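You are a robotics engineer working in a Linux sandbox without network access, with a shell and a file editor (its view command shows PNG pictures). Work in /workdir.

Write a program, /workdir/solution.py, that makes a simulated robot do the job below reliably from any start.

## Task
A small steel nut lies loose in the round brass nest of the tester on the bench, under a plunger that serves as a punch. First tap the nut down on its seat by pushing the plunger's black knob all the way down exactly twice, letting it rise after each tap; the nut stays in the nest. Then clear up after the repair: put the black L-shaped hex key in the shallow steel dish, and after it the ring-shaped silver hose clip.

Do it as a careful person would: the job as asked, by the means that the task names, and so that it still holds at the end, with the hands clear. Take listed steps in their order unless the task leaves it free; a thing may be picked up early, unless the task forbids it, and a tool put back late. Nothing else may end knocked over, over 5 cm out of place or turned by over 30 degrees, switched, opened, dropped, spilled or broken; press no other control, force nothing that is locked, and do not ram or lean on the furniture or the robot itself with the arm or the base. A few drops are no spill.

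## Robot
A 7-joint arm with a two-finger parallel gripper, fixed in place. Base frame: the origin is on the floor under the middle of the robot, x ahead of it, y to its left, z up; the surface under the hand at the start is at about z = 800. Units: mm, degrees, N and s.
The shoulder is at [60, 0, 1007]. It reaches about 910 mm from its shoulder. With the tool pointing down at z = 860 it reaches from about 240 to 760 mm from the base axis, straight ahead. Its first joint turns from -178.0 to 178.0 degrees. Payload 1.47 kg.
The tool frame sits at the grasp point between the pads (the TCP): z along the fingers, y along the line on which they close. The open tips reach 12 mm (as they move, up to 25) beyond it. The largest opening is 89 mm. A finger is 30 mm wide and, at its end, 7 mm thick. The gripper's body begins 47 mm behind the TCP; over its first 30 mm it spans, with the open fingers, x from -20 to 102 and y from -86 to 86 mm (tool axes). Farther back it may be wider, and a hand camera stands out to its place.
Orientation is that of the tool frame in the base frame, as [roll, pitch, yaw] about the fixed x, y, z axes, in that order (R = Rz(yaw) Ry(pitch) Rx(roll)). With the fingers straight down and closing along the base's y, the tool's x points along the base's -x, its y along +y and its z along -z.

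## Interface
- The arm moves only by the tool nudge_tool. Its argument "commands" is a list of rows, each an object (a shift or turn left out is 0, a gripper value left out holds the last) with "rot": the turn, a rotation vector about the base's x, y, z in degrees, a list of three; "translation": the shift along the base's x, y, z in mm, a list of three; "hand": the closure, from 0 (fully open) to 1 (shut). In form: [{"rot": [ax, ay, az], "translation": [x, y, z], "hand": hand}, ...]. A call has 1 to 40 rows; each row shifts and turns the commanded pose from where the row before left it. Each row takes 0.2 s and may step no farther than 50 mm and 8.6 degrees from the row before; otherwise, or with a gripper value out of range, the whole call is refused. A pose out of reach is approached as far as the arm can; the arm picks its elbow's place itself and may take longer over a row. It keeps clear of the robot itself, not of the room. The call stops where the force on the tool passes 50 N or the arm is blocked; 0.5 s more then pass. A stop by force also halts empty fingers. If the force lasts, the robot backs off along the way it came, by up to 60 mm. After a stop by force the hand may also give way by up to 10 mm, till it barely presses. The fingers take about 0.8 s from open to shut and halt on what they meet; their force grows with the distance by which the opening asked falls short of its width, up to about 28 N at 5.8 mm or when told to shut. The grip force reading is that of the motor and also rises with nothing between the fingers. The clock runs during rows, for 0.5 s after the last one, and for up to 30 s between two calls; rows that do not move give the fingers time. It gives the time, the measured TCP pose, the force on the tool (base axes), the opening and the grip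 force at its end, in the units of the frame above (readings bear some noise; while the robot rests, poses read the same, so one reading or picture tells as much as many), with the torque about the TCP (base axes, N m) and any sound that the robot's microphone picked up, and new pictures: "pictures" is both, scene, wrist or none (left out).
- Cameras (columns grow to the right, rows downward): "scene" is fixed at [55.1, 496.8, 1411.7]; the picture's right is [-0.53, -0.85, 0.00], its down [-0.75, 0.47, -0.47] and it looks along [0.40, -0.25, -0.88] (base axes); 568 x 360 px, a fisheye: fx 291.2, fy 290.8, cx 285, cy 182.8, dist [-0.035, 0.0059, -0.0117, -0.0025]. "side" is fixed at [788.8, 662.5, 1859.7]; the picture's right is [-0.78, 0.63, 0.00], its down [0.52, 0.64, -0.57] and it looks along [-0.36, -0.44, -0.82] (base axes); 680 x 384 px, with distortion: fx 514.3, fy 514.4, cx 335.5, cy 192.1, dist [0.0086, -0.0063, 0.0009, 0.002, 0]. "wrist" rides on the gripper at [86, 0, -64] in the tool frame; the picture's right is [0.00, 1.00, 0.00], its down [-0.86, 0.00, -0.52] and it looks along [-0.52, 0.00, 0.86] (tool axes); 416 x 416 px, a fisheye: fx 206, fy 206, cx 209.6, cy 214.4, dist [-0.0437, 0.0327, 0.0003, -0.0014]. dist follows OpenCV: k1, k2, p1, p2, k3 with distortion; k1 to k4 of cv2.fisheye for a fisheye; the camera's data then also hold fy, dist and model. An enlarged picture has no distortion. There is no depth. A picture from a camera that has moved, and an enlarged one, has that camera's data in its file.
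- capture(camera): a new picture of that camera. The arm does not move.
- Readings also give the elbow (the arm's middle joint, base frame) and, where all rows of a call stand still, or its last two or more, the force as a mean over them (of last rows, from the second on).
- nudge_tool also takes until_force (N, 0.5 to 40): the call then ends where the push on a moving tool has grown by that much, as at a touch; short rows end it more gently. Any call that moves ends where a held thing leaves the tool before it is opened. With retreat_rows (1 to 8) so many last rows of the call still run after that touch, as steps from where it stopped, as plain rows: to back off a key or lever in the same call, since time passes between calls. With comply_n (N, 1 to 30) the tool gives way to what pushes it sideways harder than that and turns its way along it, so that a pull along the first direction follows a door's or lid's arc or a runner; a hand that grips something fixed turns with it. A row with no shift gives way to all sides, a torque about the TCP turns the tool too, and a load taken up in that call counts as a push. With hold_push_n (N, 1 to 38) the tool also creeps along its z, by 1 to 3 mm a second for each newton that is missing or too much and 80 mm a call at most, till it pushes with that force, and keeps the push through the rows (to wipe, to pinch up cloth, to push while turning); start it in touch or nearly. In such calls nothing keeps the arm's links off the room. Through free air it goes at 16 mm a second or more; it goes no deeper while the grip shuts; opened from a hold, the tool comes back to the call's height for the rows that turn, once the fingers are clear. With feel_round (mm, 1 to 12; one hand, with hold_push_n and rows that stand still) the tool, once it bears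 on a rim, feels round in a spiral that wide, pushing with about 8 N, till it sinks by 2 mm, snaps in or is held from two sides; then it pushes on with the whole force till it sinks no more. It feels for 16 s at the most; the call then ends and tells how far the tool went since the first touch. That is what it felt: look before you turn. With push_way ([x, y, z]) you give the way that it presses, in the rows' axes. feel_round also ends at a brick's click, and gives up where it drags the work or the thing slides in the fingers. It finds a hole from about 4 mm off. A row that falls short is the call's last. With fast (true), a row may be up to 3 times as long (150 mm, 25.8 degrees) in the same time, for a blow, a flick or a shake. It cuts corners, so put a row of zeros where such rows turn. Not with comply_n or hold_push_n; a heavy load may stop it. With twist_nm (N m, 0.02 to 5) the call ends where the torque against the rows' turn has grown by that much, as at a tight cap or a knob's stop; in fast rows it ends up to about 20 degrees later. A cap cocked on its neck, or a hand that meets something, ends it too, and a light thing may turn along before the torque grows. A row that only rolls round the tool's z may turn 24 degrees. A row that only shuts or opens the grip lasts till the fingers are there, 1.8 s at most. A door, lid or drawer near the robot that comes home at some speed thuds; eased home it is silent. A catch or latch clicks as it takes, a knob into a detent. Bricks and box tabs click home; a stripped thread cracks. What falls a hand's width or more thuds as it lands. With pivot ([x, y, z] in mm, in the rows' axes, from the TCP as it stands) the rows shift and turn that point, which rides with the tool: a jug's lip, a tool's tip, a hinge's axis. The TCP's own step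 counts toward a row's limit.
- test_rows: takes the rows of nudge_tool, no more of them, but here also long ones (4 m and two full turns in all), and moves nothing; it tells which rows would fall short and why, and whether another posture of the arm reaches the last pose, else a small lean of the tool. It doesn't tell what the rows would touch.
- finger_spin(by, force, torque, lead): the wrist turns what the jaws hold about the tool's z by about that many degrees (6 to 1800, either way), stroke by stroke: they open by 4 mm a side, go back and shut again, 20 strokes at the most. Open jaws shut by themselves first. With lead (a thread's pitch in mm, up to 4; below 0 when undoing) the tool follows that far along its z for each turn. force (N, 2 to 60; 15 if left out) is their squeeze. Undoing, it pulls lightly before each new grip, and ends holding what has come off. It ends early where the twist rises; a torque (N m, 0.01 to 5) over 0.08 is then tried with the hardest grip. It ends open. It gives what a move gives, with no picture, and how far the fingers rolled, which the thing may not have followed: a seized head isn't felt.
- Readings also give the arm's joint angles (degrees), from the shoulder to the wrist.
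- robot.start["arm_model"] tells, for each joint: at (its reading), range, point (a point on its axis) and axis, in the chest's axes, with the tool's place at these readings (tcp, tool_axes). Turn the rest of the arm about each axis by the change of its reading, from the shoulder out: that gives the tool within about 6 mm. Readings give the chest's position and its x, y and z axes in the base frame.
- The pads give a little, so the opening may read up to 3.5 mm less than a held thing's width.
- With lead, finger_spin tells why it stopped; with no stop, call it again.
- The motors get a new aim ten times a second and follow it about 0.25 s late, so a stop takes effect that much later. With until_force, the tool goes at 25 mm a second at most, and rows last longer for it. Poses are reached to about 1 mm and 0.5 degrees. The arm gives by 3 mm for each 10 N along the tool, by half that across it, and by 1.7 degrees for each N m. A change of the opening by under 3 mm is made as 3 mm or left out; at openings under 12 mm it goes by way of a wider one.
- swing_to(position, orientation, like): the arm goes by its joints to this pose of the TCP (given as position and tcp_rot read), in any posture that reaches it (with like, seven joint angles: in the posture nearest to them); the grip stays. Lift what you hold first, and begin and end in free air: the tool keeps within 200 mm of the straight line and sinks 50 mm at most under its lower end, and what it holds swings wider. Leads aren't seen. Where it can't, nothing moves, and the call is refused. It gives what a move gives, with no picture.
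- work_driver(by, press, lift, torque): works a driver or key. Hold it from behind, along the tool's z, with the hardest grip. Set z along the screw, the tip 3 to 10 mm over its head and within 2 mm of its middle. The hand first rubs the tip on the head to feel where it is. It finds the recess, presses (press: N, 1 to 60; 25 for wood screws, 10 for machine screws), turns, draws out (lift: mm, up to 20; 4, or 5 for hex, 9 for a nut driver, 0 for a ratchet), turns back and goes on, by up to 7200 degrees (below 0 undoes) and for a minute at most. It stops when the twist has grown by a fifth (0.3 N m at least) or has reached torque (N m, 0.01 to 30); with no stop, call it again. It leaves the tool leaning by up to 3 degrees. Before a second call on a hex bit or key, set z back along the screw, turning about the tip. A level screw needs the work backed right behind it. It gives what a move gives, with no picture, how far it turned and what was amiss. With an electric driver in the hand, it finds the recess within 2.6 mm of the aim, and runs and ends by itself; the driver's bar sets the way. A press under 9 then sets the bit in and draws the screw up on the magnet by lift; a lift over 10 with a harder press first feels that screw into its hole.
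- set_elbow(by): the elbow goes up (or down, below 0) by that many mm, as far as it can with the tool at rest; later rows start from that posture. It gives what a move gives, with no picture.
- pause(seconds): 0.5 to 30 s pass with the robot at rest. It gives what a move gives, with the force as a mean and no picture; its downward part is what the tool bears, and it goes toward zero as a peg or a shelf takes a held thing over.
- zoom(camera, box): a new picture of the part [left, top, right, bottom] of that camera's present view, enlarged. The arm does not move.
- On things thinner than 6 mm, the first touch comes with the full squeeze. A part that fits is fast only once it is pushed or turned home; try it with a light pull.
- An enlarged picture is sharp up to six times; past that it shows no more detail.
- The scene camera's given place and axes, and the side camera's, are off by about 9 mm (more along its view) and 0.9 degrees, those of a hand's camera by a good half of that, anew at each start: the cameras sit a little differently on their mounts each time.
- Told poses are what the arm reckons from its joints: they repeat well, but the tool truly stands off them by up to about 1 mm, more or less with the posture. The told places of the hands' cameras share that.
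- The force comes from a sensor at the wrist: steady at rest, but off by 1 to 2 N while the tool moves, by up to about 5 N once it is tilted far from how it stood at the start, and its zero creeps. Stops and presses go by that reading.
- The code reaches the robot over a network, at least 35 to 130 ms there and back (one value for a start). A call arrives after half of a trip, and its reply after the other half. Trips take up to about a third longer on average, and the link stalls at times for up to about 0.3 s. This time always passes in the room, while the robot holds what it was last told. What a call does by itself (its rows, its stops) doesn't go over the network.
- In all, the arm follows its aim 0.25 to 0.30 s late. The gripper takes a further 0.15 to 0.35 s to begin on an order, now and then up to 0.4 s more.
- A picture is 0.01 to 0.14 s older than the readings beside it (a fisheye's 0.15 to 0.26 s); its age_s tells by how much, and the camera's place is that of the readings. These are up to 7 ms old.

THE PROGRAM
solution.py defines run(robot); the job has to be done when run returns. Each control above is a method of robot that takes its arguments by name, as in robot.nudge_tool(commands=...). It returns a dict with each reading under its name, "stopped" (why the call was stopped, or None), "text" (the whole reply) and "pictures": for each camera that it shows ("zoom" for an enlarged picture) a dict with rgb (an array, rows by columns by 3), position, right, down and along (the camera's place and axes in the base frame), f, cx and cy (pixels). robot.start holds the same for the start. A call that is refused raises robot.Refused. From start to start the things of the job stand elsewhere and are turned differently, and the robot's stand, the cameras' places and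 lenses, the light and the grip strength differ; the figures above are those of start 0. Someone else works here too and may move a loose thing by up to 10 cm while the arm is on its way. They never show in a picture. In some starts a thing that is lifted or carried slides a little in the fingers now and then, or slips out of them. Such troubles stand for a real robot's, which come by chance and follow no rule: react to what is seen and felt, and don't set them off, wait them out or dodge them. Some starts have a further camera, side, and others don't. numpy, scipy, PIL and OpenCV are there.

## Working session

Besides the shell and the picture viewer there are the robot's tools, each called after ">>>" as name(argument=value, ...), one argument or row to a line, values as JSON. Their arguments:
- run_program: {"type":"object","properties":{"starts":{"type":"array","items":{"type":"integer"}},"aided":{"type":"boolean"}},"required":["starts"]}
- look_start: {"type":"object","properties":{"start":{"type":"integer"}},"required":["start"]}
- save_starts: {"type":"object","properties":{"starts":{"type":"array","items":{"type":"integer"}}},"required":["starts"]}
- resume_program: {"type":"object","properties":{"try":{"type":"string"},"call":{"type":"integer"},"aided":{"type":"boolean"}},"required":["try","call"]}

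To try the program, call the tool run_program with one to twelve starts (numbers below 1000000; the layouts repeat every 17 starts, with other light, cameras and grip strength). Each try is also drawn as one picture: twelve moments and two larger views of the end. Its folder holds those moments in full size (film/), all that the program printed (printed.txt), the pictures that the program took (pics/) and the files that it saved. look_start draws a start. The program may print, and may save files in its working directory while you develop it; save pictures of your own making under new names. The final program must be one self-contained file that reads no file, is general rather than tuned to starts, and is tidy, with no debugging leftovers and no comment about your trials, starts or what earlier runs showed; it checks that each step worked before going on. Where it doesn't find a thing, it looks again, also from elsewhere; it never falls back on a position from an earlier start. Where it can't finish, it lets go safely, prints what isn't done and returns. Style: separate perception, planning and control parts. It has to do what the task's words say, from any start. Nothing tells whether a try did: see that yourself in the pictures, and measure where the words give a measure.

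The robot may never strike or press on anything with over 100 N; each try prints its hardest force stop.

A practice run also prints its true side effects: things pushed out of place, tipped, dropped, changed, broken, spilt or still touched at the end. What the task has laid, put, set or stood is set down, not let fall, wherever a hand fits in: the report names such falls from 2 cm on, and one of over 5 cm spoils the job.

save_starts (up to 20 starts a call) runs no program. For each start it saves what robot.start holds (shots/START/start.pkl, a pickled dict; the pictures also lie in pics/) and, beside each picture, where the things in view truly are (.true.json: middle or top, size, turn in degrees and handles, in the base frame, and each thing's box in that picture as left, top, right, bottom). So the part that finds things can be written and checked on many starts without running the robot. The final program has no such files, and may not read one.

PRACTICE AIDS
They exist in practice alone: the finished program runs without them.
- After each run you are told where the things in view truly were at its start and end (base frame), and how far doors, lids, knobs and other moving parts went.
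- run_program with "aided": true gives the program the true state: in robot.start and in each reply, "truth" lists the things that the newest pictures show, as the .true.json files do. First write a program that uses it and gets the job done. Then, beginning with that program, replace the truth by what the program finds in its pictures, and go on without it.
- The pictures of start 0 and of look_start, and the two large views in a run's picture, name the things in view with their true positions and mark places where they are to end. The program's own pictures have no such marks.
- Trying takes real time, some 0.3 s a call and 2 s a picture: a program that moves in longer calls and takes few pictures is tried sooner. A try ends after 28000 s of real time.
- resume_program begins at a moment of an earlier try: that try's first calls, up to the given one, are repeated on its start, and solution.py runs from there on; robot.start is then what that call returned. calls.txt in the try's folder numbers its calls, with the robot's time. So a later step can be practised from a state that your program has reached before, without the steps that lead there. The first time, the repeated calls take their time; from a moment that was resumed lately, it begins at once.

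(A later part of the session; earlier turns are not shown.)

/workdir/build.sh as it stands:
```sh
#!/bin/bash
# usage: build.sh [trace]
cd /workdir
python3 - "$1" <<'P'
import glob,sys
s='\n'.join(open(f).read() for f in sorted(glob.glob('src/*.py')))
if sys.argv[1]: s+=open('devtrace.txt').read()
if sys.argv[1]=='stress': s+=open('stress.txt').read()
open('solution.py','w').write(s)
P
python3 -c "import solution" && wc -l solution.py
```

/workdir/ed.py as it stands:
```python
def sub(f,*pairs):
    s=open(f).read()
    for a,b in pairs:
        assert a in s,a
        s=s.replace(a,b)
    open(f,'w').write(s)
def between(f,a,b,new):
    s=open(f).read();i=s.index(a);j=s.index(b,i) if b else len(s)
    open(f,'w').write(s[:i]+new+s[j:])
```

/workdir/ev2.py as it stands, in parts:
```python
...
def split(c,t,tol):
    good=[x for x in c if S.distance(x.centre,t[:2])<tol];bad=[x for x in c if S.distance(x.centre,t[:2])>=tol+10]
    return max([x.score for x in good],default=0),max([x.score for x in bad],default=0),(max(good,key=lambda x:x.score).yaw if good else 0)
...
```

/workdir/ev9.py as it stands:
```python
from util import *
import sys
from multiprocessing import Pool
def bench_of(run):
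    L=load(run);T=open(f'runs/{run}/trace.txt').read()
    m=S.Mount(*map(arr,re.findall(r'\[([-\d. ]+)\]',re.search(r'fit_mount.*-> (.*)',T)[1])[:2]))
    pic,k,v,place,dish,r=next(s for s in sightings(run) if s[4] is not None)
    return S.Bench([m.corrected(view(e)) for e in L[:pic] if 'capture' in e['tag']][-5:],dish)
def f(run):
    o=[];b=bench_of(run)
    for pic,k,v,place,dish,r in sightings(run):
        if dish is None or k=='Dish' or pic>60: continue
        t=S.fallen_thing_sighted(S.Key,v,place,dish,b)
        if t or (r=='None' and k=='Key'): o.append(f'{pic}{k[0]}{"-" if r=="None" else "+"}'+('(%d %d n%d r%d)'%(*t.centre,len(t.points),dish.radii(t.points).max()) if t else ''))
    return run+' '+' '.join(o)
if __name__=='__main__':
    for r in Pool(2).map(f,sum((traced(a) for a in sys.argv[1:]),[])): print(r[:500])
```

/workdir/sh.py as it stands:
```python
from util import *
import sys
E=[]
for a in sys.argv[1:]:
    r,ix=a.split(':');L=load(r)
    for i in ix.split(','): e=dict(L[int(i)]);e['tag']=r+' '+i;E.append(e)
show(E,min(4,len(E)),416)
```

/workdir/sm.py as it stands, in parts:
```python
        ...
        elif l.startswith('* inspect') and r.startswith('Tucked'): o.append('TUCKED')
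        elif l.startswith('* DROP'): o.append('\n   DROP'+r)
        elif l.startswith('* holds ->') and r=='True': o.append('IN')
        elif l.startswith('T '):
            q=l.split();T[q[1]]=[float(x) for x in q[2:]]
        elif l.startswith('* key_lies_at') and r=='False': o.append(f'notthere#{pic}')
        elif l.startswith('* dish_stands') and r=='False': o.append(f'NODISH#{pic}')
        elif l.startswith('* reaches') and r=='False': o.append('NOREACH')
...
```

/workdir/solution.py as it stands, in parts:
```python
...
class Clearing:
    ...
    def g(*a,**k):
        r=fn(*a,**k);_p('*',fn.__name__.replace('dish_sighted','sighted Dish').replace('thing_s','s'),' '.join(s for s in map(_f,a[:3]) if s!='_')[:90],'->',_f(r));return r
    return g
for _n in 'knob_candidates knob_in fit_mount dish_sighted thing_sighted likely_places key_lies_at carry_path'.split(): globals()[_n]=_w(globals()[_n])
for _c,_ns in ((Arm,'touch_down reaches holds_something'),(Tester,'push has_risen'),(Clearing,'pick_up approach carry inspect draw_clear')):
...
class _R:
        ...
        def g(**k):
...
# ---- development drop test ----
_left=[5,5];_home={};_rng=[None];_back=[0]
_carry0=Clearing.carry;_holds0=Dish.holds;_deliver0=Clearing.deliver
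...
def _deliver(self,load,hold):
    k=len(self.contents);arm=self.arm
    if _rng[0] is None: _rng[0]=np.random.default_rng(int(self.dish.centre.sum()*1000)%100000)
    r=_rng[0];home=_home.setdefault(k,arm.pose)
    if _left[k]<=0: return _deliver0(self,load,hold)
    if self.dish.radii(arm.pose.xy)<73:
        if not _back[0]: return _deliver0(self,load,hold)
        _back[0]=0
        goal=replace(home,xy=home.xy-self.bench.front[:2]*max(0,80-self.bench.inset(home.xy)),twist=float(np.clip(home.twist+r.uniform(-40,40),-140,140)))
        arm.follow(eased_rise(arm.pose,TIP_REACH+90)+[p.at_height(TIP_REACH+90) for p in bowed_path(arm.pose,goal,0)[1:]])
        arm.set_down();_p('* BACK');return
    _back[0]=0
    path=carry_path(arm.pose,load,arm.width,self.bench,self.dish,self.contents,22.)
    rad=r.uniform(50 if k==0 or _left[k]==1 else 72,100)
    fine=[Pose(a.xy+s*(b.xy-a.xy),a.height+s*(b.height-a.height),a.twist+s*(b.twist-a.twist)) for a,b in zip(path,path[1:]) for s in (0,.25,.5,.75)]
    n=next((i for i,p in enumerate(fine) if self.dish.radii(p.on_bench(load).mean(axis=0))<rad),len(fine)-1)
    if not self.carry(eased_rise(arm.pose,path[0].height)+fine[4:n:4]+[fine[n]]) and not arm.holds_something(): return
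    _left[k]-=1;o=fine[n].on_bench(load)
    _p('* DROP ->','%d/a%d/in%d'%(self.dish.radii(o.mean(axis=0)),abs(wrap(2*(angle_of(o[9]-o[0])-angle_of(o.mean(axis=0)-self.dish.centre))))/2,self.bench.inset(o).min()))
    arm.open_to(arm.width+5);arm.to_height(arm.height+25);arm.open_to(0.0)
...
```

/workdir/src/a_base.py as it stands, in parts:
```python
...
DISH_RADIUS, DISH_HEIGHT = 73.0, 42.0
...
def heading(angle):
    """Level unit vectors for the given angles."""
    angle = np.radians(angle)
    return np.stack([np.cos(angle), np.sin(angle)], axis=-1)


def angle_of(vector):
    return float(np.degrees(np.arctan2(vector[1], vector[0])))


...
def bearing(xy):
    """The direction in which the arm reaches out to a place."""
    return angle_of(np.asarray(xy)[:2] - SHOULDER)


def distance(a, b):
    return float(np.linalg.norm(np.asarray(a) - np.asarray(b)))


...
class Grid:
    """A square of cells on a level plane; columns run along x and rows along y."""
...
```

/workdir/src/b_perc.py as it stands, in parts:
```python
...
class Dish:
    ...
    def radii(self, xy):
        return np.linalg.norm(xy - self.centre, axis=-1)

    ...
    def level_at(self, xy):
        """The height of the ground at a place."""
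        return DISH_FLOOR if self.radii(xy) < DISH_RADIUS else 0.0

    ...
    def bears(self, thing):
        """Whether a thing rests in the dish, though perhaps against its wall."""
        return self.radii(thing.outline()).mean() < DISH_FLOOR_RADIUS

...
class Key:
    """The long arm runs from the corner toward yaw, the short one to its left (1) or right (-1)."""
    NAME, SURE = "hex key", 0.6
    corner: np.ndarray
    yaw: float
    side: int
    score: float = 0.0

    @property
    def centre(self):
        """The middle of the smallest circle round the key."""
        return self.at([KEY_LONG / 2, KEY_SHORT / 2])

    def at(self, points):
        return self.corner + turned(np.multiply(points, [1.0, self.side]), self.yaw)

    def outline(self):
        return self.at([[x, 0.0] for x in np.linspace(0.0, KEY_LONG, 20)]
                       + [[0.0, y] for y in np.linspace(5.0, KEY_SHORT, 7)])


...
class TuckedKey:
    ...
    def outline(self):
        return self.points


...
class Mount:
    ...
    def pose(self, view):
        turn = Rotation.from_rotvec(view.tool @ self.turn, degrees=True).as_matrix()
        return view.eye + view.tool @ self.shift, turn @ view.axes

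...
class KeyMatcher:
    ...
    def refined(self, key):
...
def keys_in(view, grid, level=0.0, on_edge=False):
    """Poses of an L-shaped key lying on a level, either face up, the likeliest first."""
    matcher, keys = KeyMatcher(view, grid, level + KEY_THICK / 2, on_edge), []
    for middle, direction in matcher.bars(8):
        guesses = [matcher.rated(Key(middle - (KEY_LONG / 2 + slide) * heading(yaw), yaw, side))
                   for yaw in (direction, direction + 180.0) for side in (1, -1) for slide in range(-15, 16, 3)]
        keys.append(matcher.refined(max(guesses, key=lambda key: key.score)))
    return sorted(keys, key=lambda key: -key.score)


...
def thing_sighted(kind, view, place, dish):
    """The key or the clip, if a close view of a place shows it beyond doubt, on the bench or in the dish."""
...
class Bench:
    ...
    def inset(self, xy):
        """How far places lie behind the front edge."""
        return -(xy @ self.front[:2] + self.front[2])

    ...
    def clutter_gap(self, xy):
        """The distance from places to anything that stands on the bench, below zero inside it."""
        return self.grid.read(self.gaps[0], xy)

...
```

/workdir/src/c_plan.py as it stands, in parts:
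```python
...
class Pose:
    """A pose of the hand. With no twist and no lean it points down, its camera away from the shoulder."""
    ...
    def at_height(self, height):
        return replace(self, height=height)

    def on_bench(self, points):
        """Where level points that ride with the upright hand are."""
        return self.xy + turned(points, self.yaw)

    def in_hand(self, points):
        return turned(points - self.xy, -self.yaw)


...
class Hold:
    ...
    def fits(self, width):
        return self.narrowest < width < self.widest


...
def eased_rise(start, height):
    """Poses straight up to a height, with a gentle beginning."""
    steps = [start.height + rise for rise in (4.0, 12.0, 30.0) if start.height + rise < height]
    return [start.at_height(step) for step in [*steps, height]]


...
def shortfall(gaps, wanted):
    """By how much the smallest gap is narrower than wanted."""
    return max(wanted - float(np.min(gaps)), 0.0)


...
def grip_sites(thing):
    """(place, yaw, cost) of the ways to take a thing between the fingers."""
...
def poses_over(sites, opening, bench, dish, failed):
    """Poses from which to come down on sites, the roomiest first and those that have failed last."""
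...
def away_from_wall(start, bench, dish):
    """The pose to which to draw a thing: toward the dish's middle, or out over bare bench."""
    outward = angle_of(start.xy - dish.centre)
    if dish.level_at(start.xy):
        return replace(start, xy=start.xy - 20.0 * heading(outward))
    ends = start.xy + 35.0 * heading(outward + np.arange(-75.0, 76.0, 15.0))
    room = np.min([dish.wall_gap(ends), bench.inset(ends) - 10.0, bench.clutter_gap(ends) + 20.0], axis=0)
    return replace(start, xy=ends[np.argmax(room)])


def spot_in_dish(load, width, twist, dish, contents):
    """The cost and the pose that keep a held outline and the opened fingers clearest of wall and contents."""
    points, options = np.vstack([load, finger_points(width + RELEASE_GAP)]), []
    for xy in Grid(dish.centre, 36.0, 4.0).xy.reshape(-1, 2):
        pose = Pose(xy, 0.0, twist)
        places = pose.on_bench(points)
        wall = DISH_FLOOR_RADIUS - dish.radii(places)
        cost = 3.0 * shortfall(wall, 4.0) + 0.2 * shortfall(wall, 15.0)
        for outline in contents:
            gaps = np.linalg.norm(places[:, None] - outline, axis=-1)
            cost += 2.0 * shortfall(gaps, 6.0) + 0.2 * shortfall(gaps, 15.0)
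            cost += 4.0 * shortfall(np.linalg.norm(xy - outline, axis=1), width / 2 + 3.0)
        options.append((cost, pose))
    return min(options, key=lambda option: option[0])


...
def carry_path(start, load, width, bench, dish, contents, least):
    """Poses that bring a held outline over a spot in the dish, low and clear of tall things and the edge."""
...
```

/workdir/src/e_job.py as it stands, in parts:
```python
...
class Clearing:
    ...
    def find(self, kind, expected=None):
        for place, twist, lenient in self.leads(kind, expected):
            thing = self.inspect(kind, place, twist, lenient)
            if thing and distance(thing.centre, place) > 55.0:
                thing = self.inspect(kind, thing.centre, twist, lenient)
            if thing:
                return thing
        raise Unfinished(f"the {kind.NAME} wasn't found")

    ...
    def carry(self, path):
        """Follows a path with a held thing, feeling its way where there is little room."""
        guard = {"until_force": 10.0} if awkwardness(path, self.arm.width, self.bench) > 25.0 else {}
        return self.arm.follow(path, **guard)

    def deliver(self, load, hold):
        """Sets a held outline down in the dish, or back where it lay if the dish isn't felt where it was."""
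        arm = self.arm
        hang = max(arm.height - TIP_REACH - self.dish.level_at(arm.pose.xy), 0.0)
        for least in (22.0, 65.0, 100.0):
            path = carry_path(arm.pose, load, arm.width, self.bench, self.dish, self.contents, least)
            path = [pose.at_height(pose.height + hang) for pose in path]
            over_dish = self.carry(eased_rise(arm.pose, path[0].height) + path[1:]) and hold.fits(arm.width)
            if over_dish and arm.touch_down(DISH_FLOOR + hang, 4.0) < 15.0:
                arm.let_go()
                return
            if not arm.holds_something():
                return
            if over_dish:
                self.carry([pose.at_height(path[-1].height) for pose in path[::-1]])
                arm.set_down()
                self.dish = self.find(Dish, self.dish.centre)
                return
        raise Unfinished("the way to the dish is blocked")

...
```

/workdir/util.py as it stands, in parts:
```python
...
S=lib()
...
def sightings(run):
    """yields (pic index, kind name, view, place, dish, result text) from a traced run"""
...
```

>>> run_program(
  starts=[1,2,5,6,9,10,12],
  aided=true,
)

```text
start 1: the program ran to its end; ended at 579 s after 320 calls; force stops 0; side effects: hose clip was let fall 3 cm into its place; picture: runs/014_start1/film.png
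truly, at the start (base frame, mm): tester plunger middle [657.0, 389.0, 1006.0], slid to -0.0 (shut 0.0, open 62.0); hex key middle [339.0, 199.0, 802.0], turned 71.0 degrees; steel parts dish middle [188.0, 348.0, 821.0], turned 28.0 degrees; hose clip middle [564.0, 90.0, 806.0], turned 103.0 degrees
truly, at the end (base frame, mm): tester plunger middle [657.0, 389.0, 1006.0], slid to -0.0 (shut 0.0, open 62.0); hex key middle [195.0, 362.0, 816.0], turned 144.0 degrees; steel parts dish middle [188.0, 348.0, 821.0], turned 28.0 degrees; hose clip middle [361.0, 467.0, 806.0], turned -42.0 degrees
truly, parts that move: tester plunger slides from 0 (shut) to 62 (open) mm: -0 at the start, -0 to 62 on the way, -0 at the end; tester reset button slides from 0 (shut) to 4 (open) mm: -0 at the start, -0 to -0 on the way, -0 at the end; tester power switch turns from 0 (shut) to 90 (open) degrees: 0 at the start, 0 to 0 on the way, 0 at the end; tester air valve turns from 0 (shut) to 90 (open) degrees: 0 at the start, 0 to 0 on the way, 0 at the end; kitchen scale tare button slides from 0 (shut) to 2 (open) mm: -0 at the start, -0 to -0 on the way, -0 at the end
Not done: the hose clip in the dish (the hose clip wasn't found).

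start 2: the program ran to its end; ended at 662 s after 336 calls; force stops 0; side effects: sponge tipped; sponge was pushed out of place; hose clip was dropped, not set down; hose clip was let fall 5 cm into its place; picture: runs/014_start2/film.png
truly, at the start (base frame, mm): tester plunger middle [622.0, 354.0, 1006.0], slid to -0.0 (shut 0.0, open 62.0); hex key middle [368.0, 93.0, 802.0], turned 157.0 degrees; steel parts dish middle [207.0, 332.0, 821.0], turned 169.0 degrees; hose clip middle [429.0, -29.0, 806.0], turned 71.0 degrees
truly, at the end (base frame, mm): tester plunger middle [622.0, 354.0, 1006.0], slid to -0.0 (shut 0.0, open 62.0); hex key middle [202.0, 345.0, 816.0], turned -5.0 degrees; steel parts dish middle [207.0, 336.0, 821.0], turned 175.0 degrees; hose clip middle [209.0, 322.0, 822.0], turned -115.0 degrees; sponge middle [472.0, 344.0, 833.0]; moulded cap middle [527.0, 244.0, 811.0], turned -45.0 degrees
truly, parts that move: tester plunger slides from 0 (shut) to 62 (open) mm: -0 at the start, -0 to 62 on the way, -0 at the end; tester reset button slides from 0 (shut) to 4 (open) mm: -0 at the start, -0 to -0 on the way, -0 at the end; tester power switch turns from 0 (shut) to 90 (open) degrees: 0 at the start, 0 to 0 on the way, 0 at the end; tester air valve turns from 0 (shut) to 90 (open) degrees: 0 at the start, 0 to 0 on the way, 0 at the end; kitchen scale tare button slides from 0 (shut) to 2 (open) mm: -0 at the start, -0 to -0 on the way, -0 at the end
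Done: the nut is tapped twice, and the hex key and the hose clip lie in the dish.

start 5: the program ran to its end; ended at 761 s after 398 calls; force stops 0; side effects: dish was pushed out of place; dish is still touched; hex key was dropped, not set down; hex key was let fall 6 cm into its place; hose clip was let fall 5 cm into its place; picture: runs/014_start5/film.png
truly, at the start (base frame, mm): tester plunger middle [640.0, -240.0, 1006.0], slid to -0.0 (shut 0.0, open 62.0); hex key middle [305.0, -261.0, 802.0], turned 131.0 degrees; steel parts dish middle [269.0, 9.0, 821.0], turned 17.0 degrees; hose clip middle [427.0, -246.0, 806.0], turned -37.0 degrees
truly, at the end (base frame, mm): tester plunger middle [640.0, -240.0, 1006.0], slid to -0.0 (shut 0.0, open 62.0); hex key middle [181.0, 44.0, 811.0], turned -139.0 degrees; steel parts dish middle [185.0, 57.0, 817.0], turned 14.0 degrees; hose clip middle [264.0, 49.0, 806.0], turned 25.0 degrees; sponge middle [530.0, -100.0, 816.0]; mould plate middle [745.0, 354.0, 895.0], turned -90.0 degrees; moulded cap middle [495.0, -250.0, 811.0], turned -90.0 degrees
truly, parts that move: tester plunger slides from 0 (shut) to 62 (open) mm: -0 at the start, -0 to 62 on the way, -0 at the end; tester reset button slides from 0 (shut) to 4 (open) mm: -0 at the start, -0 to -0 on the way, -0 at the end; tester power switch turns from 0 (shut) to 90 (open) degrees: 0 at the start, 0 to 0 on the way, 0 at the end; tester air valve turns from 0 (shut) to 90 (open) degrees: 0 at the start, 0 to 0 on the way, 0 at the end
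Not done: the hose clip in the dish (the steel dish wasn't found).

start 6: the program ran to its end; ended at 702 s after 390 calls; force stops 0; side effects: hose clip was let fall 3 cm into its place; picture: runs/014_start6/film.png
truly, at the start (base frame, mm): tester plunger middle [657.0, 318.0, 1006.0], slid to -0.0 (shut 0.0, open 62.0); hex key middle [433.0, 159.0, 802.0], turned -68.0 degrees; steel parts dish middle [261.0, 295.0, 821.0], turned -59.0 degrees; hose clip middle [429.0, 1.0, 806.0], turned -88.0 degrees
truly, at the end (base frame, mm): tester plunger middle [657.0, 318.0, 1006.0], slid to -0.0 (shut 0.0, open 62.0); hex key middle [265.0, 296.0, 816.0], turned -90.0 degrees; steel parts dish middle [260.0, 295.0, 821.0], turned -60.0 degrees; hose clip middle [303.0, 270.0, 838.0], turned -21.0 degrees
truly, parts that move: tester plunger slides from 0 (shut) to 62 (open) mm: -0 at the start, -0 to 62 on the way, -0 at the end; tester reset button slides from 0 (shut) to 4 (open) mm: -0 at the start, -0 to -0 on the way, -0 at the end; tester power switch turns from 0 (shut) to 90 (open) degrees: 0 at the start, 0 to 0 on the way, 0 at the end; tester air valve turns from 0 (shut) to 90 (open) degrees: 0 at the start, 0 to 0 on the way, 0 at the end; kitchen scale tare button slides from 0 (shut) to 2 (open) mm: -0 at the start, -0 to -0 on the way, -0 at the end
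Not done: the hose clip in the dish (the hose clip wasn't found).

start 9: the program ran to its end; ended at 639 s after 335 calls; force stops 0; side effects: hose clip was let fall 3 cm into its place; picture: runs/014_start9/film.png
truly, at the start (base frame, mm): tester plunger middle [657.0, 318.0, 1006.0], slid to -0.0 (shut 0.0, open 62.0); hex key middle [489.0, 97.0, 802.0], turned 53.0 degrees; steel parts dish middle [172.0, 311.0, 821.0], turned -165.0 degrees; hose clip middle [372.0, 197.0, 806.0], turned -158.0 degrees
truly, at the end (base frame, mm): tester plunger middle [657.0, 318.0, 1006.0], slid to -0.0 (shut 0.0, open 62.0); hex key middle [174.0, 325.0, 816.0], turned 176.0 degrees; steel parts dish middle [172.0, 311.0, 821.0], turned -165.0 degrees; hose clip middle [182.0, 349.0, 820.0], turned 82.0 degrees; sponge middle [481.0, 340.0, 816.0]
truly, parts that move: tester plunger slides from 0 (shut) to 62 (open) mm: -0 at the start, -0 to 62 on the way, -0 at the end; tester reset button slides from 0 (shut) to 4 (open) mm: -0 at the start, -0 to -0 on the way, -0 at the end; tester power switch turns from 0 (shut) to 90 (open) degrees: 0 at the start, 0 to 0 on the way, 0 at the end; tester air valve turns from 0 (shut) to 90 (open) degrees: 0 at the start, 0 to 0 on the way, 0 at the end; kitchen scale tare button slides from 0 (shut) to 2 (open) mm: -0 at the start, -0 to -0 on the way, -0 at the end
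Done: the nut is tapped twice, and the hex key and the hose clip lie in the dish.

start 10: the program ran to its end; ended at 629 s after 338 calls; force stops 0; side effects: hex key was let fall 4 cm into its place; picture: runs/014_start10/film.png
truly, at the start (base frame, mm): tester plunger middle [657.0, 318.0, 1006.0], slid to -0.0 (shut 0.0, open 62.0); hex key middle [482.0, 127.0, 802.0], turned -7.0 degrees; steel parts dish middle [100.0, 372.0, 821.0], turned -115.0 degrees; hose clip middle [366.0, 74.0, 806.0], turned 35.0 degrees
truly, at the end (base frame, mm): tester plunger middle [657.0, 318.0, 1006.0], slid to -0.0 (shut 0.0, open 62.0); hex key middle [137.0, 381.0, 802.0], turned 80.0 degrees; steel parts dish middle [99.0, 371.0, 821.0], turned -120.0 degrees; hose clip middle [366.0, 74.0, 806.0], turned 35.0 degrees; sponge middle [481.0, 340.0, 816.0]; M10 hex nut middle [657.0, 318.0, 853.0], turned -45.0 degrees; moulded cap middle [562.0, 209.0, 811.0], turned -45.0 degrees; mould plate middle [312.0, 813.0, 895.0], turned -45.0 degrees
truly, parts that move: tester plunger slides from 0 (shut) to 62 (open) mm: -0 at the start, -0 to 62 on the way, -0 at the end; tester reset button slides from 0 (shut) to 4 (open) mm: -0 at the start, -0 to -0 on the way, -0 at the end; tester power switch turns from 0 (shut) to 90 (open) degrees: 0 at the start, 0 to 0 on the way, 0 at the end; tester air valve turns from 0 (shut) to 90 (open) degrees: 0 at the start, 0 to 0 on the way, 0 at the end; kitchen scale tare button slides from 0 (shut) to 2 (open) mm: -0 at the start, -0 to -0 on the way, -0 at the end
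Not done: the hex key in the dish, the hose clip in the dish (the hex key wasn't found).

start 12: the program ran to its end; ended at 543 s after 277 calls; force stops 0; side effects: none; picture: runs/014_start12/film.png
truly, at the start (base frame, mm): tester plunger middle [657.0, 318.0, 1006.0], slid to -0.0 (shut 0.0, open 62.0); hex key middle [454.0, 106.0, 802.0], turned -100.0 degrees; steel parts dish middle [167.0, 397.0, 821.0], turned 139.0 degrees; hose clip middle [442.0, 238.0, 806.0], turned 4.0 degrees
truly, at the end (base frame, mm): tester plunger middle [657.0, 318.0, 1006.0], slid to -0.0 (shut 0.0, open 62.0); hex key middle [152.0, 394.0, 816.0], turned 120.0 degrees; steel parts dish middle [167.0, 397.0, 821.0], turned 138.0 degrees; hose clip middle [189.0, 401.0, 823.0], turned 61.0 degrees; sponge middle [481.0, 340.0, 816.0]
truly, parts that move: tester plunger slides from 0 (shut) to 62 (open) mm: -0 at the start, -0 to 62 on the way, -0 at the end; tester reset button slides from 0 (shut) to 4 (open) mm: -0 at the start, -0 to -0 on the way, -0 at the end; tester power switch turns from 0 (shut) to 90 (open) degrees: 0 at the start, 0 to 0 on the way, 0 at the end; tester air valve turns from 0 (shut) to 90 (open) degrees: 0 at the start, 0 to 0 on the way, 0 at the end; kitchen scale tare button slides from 0 (shut) to 2 (open) mm: -0 at the start, -0 to -0 on the way, -0 at the end
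Done: the nut is tapped twice, and the hex key and the hose clip lie in the dish.
```

```bash
cd /workdir && python3 sm.py '014*' | sed 's/cal\[.*hT//' | grep "^014\|FAIL\|DRAW\|-#\|STOP" | cut -c1-330
```

```text
014_start1  (r212 z2 t0) K93 v0 pick6.5 
   DROP95/a85/in56 (r116 z19 t91) C-#28 C-#30 C-#31 C-#33 ST75 C-#34 ST85 v-5 pick50.3 
   DROP72/a14/in110 (r99 z19 t91) C-#38 C-#40 C-#41 C-#43 ST66 v-5 pick51.7 
   DROP80/a14/in133 (r209 z6 t0) C-#44 C-#46 C-#48 C62#49 C-#50 C-#51 C-#52 C-#53 C-#54 C-#61
014_start10  (r453 z2 t0) K88 v0 pick5.9 SLIP@65z22 (r445 z2 t0) K91 K89 v0 pick5.9 SLIP@81z22 (r215 z2 t0) K92 K87 v0 pick5.9 
   DROP53/a5/in70 (r40 z19 t112) K78 V0 pick4.9 V0 (r26 z16 t180) K86 IN V0 pick5.9 SLIP@171z90 BACK (r50 z2 t0) K-#30 K-#32 K-#33 K-#35 K-#36 TUCKED K-#37 TUCKED v4 DRAW (r79 z2 t0) K71 v0 pick6.5 SLIP@207z55 (r82 z2 t0) K-#39 K-#41 K-#42 K-#44 K-#45 TUCKED v4 DRAW (r106 z2 t0) K91 v0 pick5.9 
   DROP87/a83/in104 (r39 z2 t0) K-#52 K-#54 K-#56 K-#57 K-#58 K-#59 K-#60 K-#61 K-#68 K-#69 K-#76
014_start12  (r408 z2 t0) K89 v-1 pick6.0 
   DROP51/a53/in95 (r2 z16 t0) K95 IN V-1 pick6.5 v-1 BACK (r401 z2 t0) K87 v-1 notthere#20 pickFAIL (r489 z2 t0) K94 K89 v0 pick6.0 
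014_start2  (r288 z2 t0) K92 v0 notthere#17 pickFAIL (r343 z2 t0) K94 K92 v0 pick6.0 
   DROP89/a16/in118 (r88 z5 t175) C61#36 v9 DRAW (r89 z5 t175) C92 v-5 pick49.1 
   DROP94/a84/in94 (r195 z19 t91) C-#40 C-#42 C-#44 ST75 C-#45 ST64 v-5 pick12.1 
   DROP80/a82/in76 (r184 z19 t91) C-#46 C-#48 C-#49 C-#51 C-#52 ST96 C-#53 ST93 v-5 pick50.3 
014_start5  (r272 z2 t0) K85 v0 pick6.0 
   DROP53/a79/in95 (r12 z16 t0) K69#26 K87 IN V0 pick6.0 SLIP@172z89 BACK (r59 z36 t26) K-#28 K62#30 V10 DRAW (r51 z33 t21) K80 V0 pick6.4 V0 (r3 z16 t0) K71 IN V0 pick6.4 v2 BACK (r257 z2 t0) K85 v0 notthere#34 pickFAIL (r193 z2 t0) K74 K86 v0 pick6.4 
   DROP79/a82/in110 (r85 z2 t180) K72 v0 pick6.0 V-1 D-#41 D-#42 D-#44 D-#45 D56#46 D58#47 (r71 z2 t180) K77 v4 DRAW (r100 z2 t180) K89 v0 pick6.0 V9 D-#49 D-#50 D-#52 D-#53 D57#54 (r16 z16 t164) K78 IN (r382 z6 t0) C74 v-5 pick41.6 
   DROP93/a49/in61 D-#56 D-#57 D-#59 D-#60 D-#61 D-#63 D-#64 D-#71 D56#72 D-#73 D-#74 D-#81 D-#83 D-#84
014_start6  (r219 z2 t0) K91 v0 pick5.9 
   DROP51/a7/in114 (r41 z19 t105) K81 V0 pick4.9 V0 (r13 z16 t0) K91 IN V0 pick5.9 v0 BACK (r220 z2 t0) K92 v0 notthere#25 pickFAIL (r208 z2 t0) K92 v0 pick5.9 
   DROP92/a13/in109 (r101 z19 t91) C-#36 C-#38 C-#40 C-#41 C-#42 ST68 v-5 pick50.8 
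   DROP88/a55/in71 (r99 z19 t91) C-#43 C-#45 C-#46 C-#48 C-#49 ST80 v-5 pick51.1 
   DROP98/a25/in116 (r105 z19 t91) C-#50 C-#52 C-#53 C-#55 ST75 v-5 pick12.1 
   DROP72/a87/in139 (r49 z38 t89) C-#56 C-#58 C-#59 C-#61 C-#62 C-#63 C-#64 ST52 C-#65 C-#66 ST64 C-#67 C-#68 ST60 C-#69 C-#70 ST57 C-#71 C-#72 C-#73 C-#80 C-#81 C-#82 C-#89
014_start9  (r382 z2 t0) K92 v0 pick6.0 SLIP@65z32 (r270 z2 t0) K90 v0 pick6.0 
   DROP99/a2/in107 (r102 z15 t62) K68#21 v-1 DRAW K71 v0 pick5.6 SLIP@118z55 (r100 z13 t86) K77 v0 pick4.3 
   DROP52/a6/in90 (r100 z13 t95) K66#26 K76 v-1 DRAW K77 K74 v0 pick4.8 SLIP@176z54 (r71 z30 t92) K78 v0 pick4.3 
   DROP94/a89/in128 (r175 z5 t175) C78 C81 v76 pickFAIL C82 v-5 pick42.0 
   DROP88/a27/in77 (r105 z6 t0) C68#38 v-5 pick41.2 SLIP@277z55 (r97 z6 t0) C-#39 C69#41 v-5 pick42.0 
```

```bash
cd /workdir && grep "inspect Clip\|approach\|carry_path" runs/014_start2/trace.txt | tail -22 | grep -v None | sed 's/approach.*->/approach/' | cut -c1-190; grep "inspect Clip" runs/014_start1/trace.txt | tail -10 | cut -c1-60 | tr '\n' ' '; python3 sh.py 014_start2:44,45,46,53 014_start1:49 014_start5:40,41 014_start6:65
```

```text
* inspect Clip [343.4 300.3] -> Clip([295.1 317.1],270.00,0.92)
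* approach Pose([295.1 312.8],275.00,126.93,0.00)
* carry_path Pose([294.8 313.4],23.80,126.84,-0.00) arr 49.10 -> [Pose([294.8 313.4],80.00,126.84,0.00),Pose([233.8 304.8],80.00,68.49,0.00),Pose([207.9 356.9],80.00,15.00,0.00),24]
* inspect Clip [294.8 313.4] -> Clip([362.  323.2],240.00,0.75)
* inspect Clip [362.  323.2] -> Clip([368.3 324.6],235.00,0.77)
* approach Pose([368.3 324.6],275.00,148.52,0.00)
* carry_path Pose([369.4 324.2],24.20,148.66,0.00) arr 41.10 -> [Pose([369.4 324.2],73.00,148.66,0.00),Pose([277.4 267.8],80.00,125.55,0.00),Pose([215.8 347.9],80.00,105.00,0.00),18]
* inspect Clip [275.3 268.6] -> StandingClip([389.  310.3],-68.39,0.75)
* inspect Clip [389.  310.3] -> StandingClip([395.2 313.1],-58.35,0.64)
* approach Pose([395.2 313.1],275.00,-131.39,0.00)
* carry_path Pose([395.9 312. ],24.00,-131.23,0.00) arr 12.10 -> [Pose([395.9 312. ],73.00,-131.23,0.00),Pose([273.6 231. ],49.64,-109.72,0.00),Pose([215.8 360.1],80.00,-90.00,0.00),24]
* inspect Clip [242.3 263.1] -> StandingClip([259.5 168.8],159.86,0.96)
* inspect Clip [259.5 168.8] -> StandingClip([259.2 161.9],153.19,0.93)
* approach Pose([259.2 161.9],275.00,-65.91,0.00)
* carry_path Pose([259.9 162.5],23.70,-65.92,-0.00) arr 50.30 -> [Pose([259.9 162.5],47.00,-65.92,0.00),Pose([231.8 261.5],80.00,-17.96,0.00),Pose([203.8 360.6],80.00,30.00,0.00),21]
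* inspect Clip [224.8 286.3] -> Clip([204.  324.7],340.00,0.75)
* inspect Clip [247.4 401.8] -> None * inspect Clip [247.4 401.8] -> None * inspect Clip [247.4 401.8] -> None * inspect Clip [286.9 347.8] -> Clip([356.2 458.4],5.00,0.62 * inspect Clip [356.2 458.4] -> None * inspect Clip [237.9 432.7] -> None * inspect Clip [139.9 432.7] -> None * inspect Clip [ 90.9 347.8] -> None * inspect Clip [237.9 263. ] -> None * inspect Clip [675.7 164.3] -> None 
```

View /workdir/v/m.jpg

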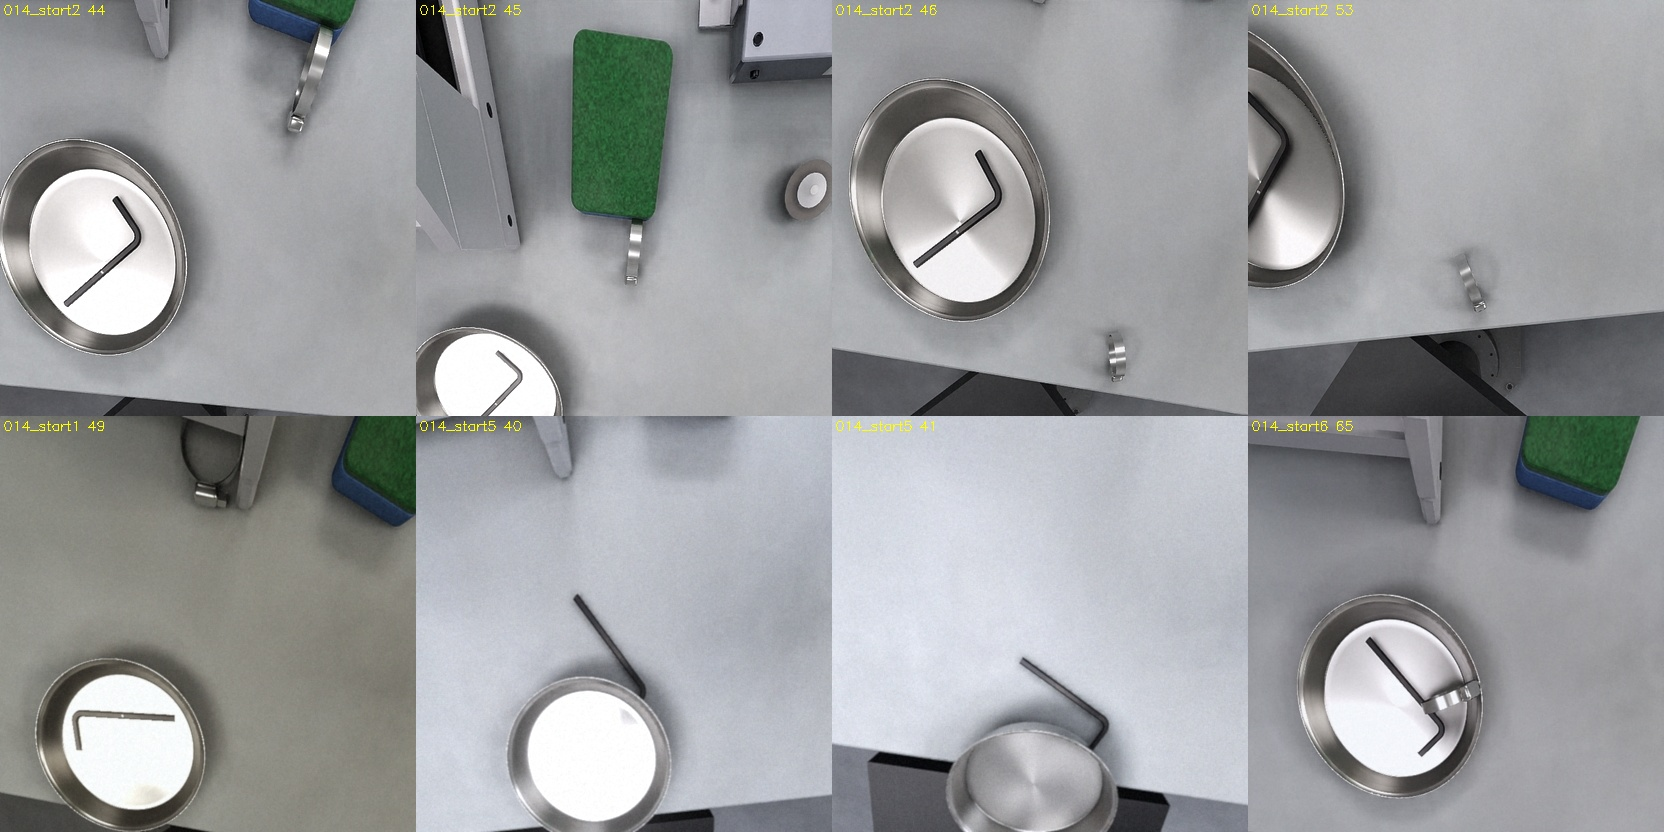

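```bash
cd /workdir && python3 - <<'P'
from ed import *
sub('src/b_perc.py',('''    """The long arm runs from the corner toward yaw, the short one to its left (1) or right (-1)."""''',
'''    """The long arm runs from the corner toward yaw, the short one to its left (1), right (-1) or upright (0)."""'''),
('''        keys.append(matcher.refined(max(guesses, key=lambda key: key.score)))
''','''        best = matcher.refined(max(guesses, key=lambda key: key.score))
        keys.append(replace(best, side=0) if on_edge else best)
'''))
sub('src/c_plan.py',('''def spot_in_dish(''','''def backing_off(start, load, bench, dish):
    """Poses that slide a held outline out from under the dish's rim and off its neighbours before it is lifted."""
    def cost(pose):
        places = pose.on_bench(load)
        return (3.0 * shortfall(dish.radii(places), DISH_RADIUS + 6.0) + shortfall(bench.clutter_gap(places), 4.0)
                + shortfall(bench.inset(places), 10.0) + 0.4 * distance(pose.xy, start.xy))

    eased = start.at_height(start.height + 4.0)
    if dish.level_at(start.xy):
        return [eased]
    return [eased, min((replace(eased, xy=xy) for xy in Grid(start.xy, 28.0, 4.0).xy.reshape(-1, 2)), key=cost)]


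def spot_in_dish('''))
between('src/e_job.py','            path = carry_path(arm.pose','            if over_dish and','''            lead = backing_off(arm.pose, load, self.bench, self.dish)
            path = carry_path(lead[-1], load, arm.width, self.bench, self.dish, self.contents, least)
            path = [pose.at_height(pose.height + hang) for pose in path]
            over_dish = self.carry(lead + eased_rise(lead[-1], path[0].height) + path[1:]) and hold.fits(arm.width)
''')
sub('src/e_job.py',('''            if thing and distance(thing.centre, place) > 55.0:
''','''            if thing and distance(thing.centre, place) > 55.0 and not (lenient and self.dish.bears(thing)):
'''))
sub('stress.txt',("    path=carry_path(arm.pose,","    lead=backing_off(arm.pose,load,self.bench,self.dish)\n    path=carry_path(lead[-1],"),("self.carry(eased_rise(arm.pose,path[0].height)+fine","self.carry(lead+eased_rise(lead[-1],path[0].height)+fine"),("_left=[5,5]","_left=[7,4]"),("50 if k==0 or","68 if k==0 else 50 if"))
sub('devtrace.txt',('key_lies_at carry_path','key_lies_at carry_path backing_off'))
sub('sm.py',("        elif l.startswith('* DROP')","""        elif l.startswith('* backing_off'):
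            a,b=[[float(x) for x in s.split()] for s in re.findall(r'\\[([-\\d. ]+)\\]',r)*2][:2];q=((a[0]-b[0])**2+(a[1]-b[1])**2)**.5
            if q>0: o.append('off%d'%q)
        elif l.startswith('* DROP')"""),
("            q=l.split();T[q[1]]=","            q=l.split()\n            if q[1]=='dish' and 'dish' in T and abs(T['dish'][0]-float(q[2]))+abs(T['dish'][1]-float(q[3]))>4: o.append('DISHMOVED%d,%d'%(float(q[2])-T['dish'][0],float(q[3])-T['dish'][1]))\n            T[q[1]]="))
P
./build.sh stress; python3 - <<'P'
from ev9 import *
run='014_start5';b=bench_of(run)
for pic,k,v,place,dish,r in sightings(run):
    if pic==40 and k=='Key':
        t=S.thing_sighted(S.Key,v,place,dish);g=S.poses_over(S.grip_sites(t),28,b,dish,[])[0]
        print(t,dish.radii(t.outline()).min(),S.backing_off(g,g.in_hand(t.outline()),b,dish))
P
```

```text
1406 solution.pyTraceback (most recent call last):
  File "<stdin>", line 5, in <module>
  File "sol", line 805, in grip_sites
AttributeError: 'NoneType' object has no attribute 'centre'
```

```bash
cd /workdir && grep -A30 "DROP -> 79/a82" runs/014_start5/trace.txt | grep -v "test_rows\|reaches\|T clip" | sed 's/approach.*->/approach/; s/\[ *-\?[0-9]* \+-\?[0-9]* \+-\?[0-9]* \+[0-9]* .*\]//' | cut -c1-200; python3 sh.py 014_start5:38,39,40
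```

```text
* DROP -> 79/a82/in110
258 nudge 1  t 497.5 [331.2 -32.5 879.4] [-180.    0.   58.] F [ 0.  -0.3 -0.2] w 10.8  
259 nudge 3  t 498.7 [331.1 -31.9 904.5] [-180.    0.   58.] F [ 0.  -0.7 -0.5] w 10.8  
260 nudge 1  t 500.1 [331.1 -31.9 904.5] [-180.    0.   58.] F [ 0.  -0.8 -0.4] w 0.0  
261 nudge 9  t 502.6 [ 331.5  -31.4 1074.9] [-180.    0.   58.] F [-0.1 -0.7 -0.5] w 0.0  
262 nudge 11  t 505.4 [ 266.   -24.5 1075.4] [-180.    0.   -7.] F [ 0.2 -0.7 -0.5] w 0.0  
263 zoom pic 40
T key 352.0 -13.0 802.0 180
T dish 269.0 9.0 821.0 0
* sighted Dish [331.7 -32.2] -> Dish([270.2   9.8],0.74)
* sighted Key [331.7 -32.2] -> Key([318.4 -49. ],30.88,1,0.72)
* inspect Key [331.7 -32.2] -> Key([318.4 -49. ],30.88,1,0.72)
* holds -> False
264 nudge 21  t 512.1 [ 378.7  -12.5 1075.3] [ 180.   -0. -149.] F [-0.3 -0.6 -0.5] w 0.0  
265 set_e 0  t 513.2 [ 378.5  -12.6 1075.1] [ 180.   -0. -149.] F [ 0.  -0.5 -0.2] w 0.0  
267 nudge 1  t 514.7 [ 378.5  -12.6 1075.1] [ 180.   -0. -149.] F [ 0.  -0.6 -0.3] w 28.0  
* approach Pose([379.3 -12.5],275.00,-146.87,0.00)
268 nudge 6  t 516.5 [378.2 -12.6 914.9] [ 180.   -0. -149.] F [-0.1 -0.6 -0.7] w 28.0  
269 nudge 19 3.0 t 521.4 [378.2 -12.7 824.9] [ 180.   -0. -149.] F [-0.3 -0.8  0.5] w 28.0  STOP stopped in row 14: the force on the tool changed by as much 
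* touch_down 0.00 3.00 -> -0.10
270 nudge 3  t 522.6 [378.4 -12.7 824.8] [ 180.   -0. -149.] F [-1.8 -0.5  4.6] w 28.0  
271 nudge 1  t 524.5 [379.6 -12.7 824.8] [-180.    0. -149.] F [-0.8 -0.2  6.4] w 6.0  
* pick_up Key([318.4 -49. ],30.88,1,0.72) Pose([379.3 -12.5],275.00,-146.87,0.00) -> True
* carry_path Pose([378.2 -12.7],22.40,-146.84,0.00) arr 6.00 -> [Pose([378.2 -12.7],80.00,-146.84,0.00),Pose([332.2  10.6],80.00,-133.42,0.00),Pose([286.2  33.8],80.00,-120.00,0.00),7]
272 nudge 12  t 528.1 [286.5  34.  880.2] [ 180.    0. -112.] F [ 0.4 -0.9 -1.5] w 5.6  
* carry [Pose([378.2 -12.7],26.40,-146.84,0.00),Pose([347.5   2.8],80.00,-137.89,0.00),Pose([286.2 -> True
273 nudge 14 4.0 t 531.2 [286.8  34.2 837.9] [ 180.   -0. -112.] F [ 0.1 -0.4 -0.3] w 5.2  STOP stopped in row 9: the force on the tool changed by as much a
* touch_down 14.00 4.00 -> -1.10
```

View /workdir/v/m.jpg

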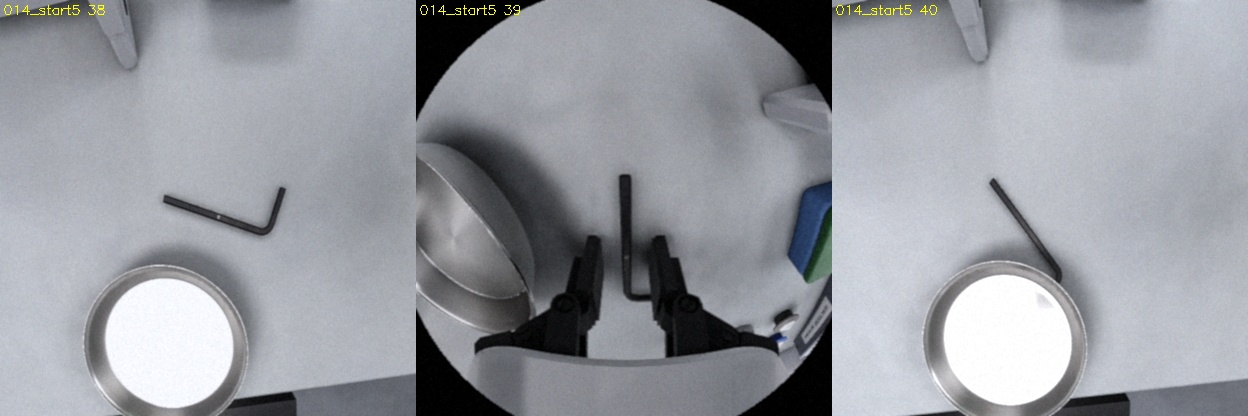

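```bash
cd /workdir && python3 - <<'P'
from ed import *
between('src/c_plan.py','def backing_off(','def spot_in_dish(','''def backing_off(start, load, bench, dish):
    """Poses that free a held outline before it is lifted: along the dish's overhang, or away from clutter."""
    def cost(pose):
        return shortfall(bench.clutter_gap(pose.on_bench(load)), 4.0) + 0.4 * distance(pose.xy, start.xy)

    eased = start.at_height(start.height + 4.0)
    nearest = min(start.on_bench(load), key=dish.radii)
    if dish.level_at(start.xy):
        return [eased]
    if dish.radii(nearest) < DISH_RADIUS + 10.0:
        outward = heading(angle_of(nearest - dish.centre))
        return [start.shifted(out * outward, up) for out, up in ((0.0, 4.0), (15.0, 4.0), (24.0, 18.0), (32.0, 36.0))]
    return [eased, min((eased.shifted(step) for step in Grid((0.0, 0.0), 12.0, 4.0).xy.reshape(-1, 2)), key=cost)]


''')
sub('src/c_plan.py',('''    def on_bench(self, points):''','''    def shifted(self, step, rise=0.0):
        """The upright hand moved without turning."""
        xy = self.xy + step
        return Pose(xy, self.height + rise, self.yaw - bearing(xy))

    def on_bench(self, points):'''),
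('replace(start, xy=start.xy - 20.0 * heading(outward))','start.shifted(-20.0 * heading(outward))'),
('replace(start, xy=ends[np.argmax(room)])','start.shifted(ends[np.argmax(room)] - start.xy)'))
sub('sm.py',("""a,b=[[float(x) for x in s.split()] for s in re.findall(r'\\[([-\\d. ]+)\\]',r)*2][:2];""","""a=[[float(x) for x in s.split()] for s in re.findall(r'\\[([-\\d. ]+)\\]',r)];a,b=a[0],a[-1];"""))
P
./build.sh stress
```

```text
1413 solution.py
```

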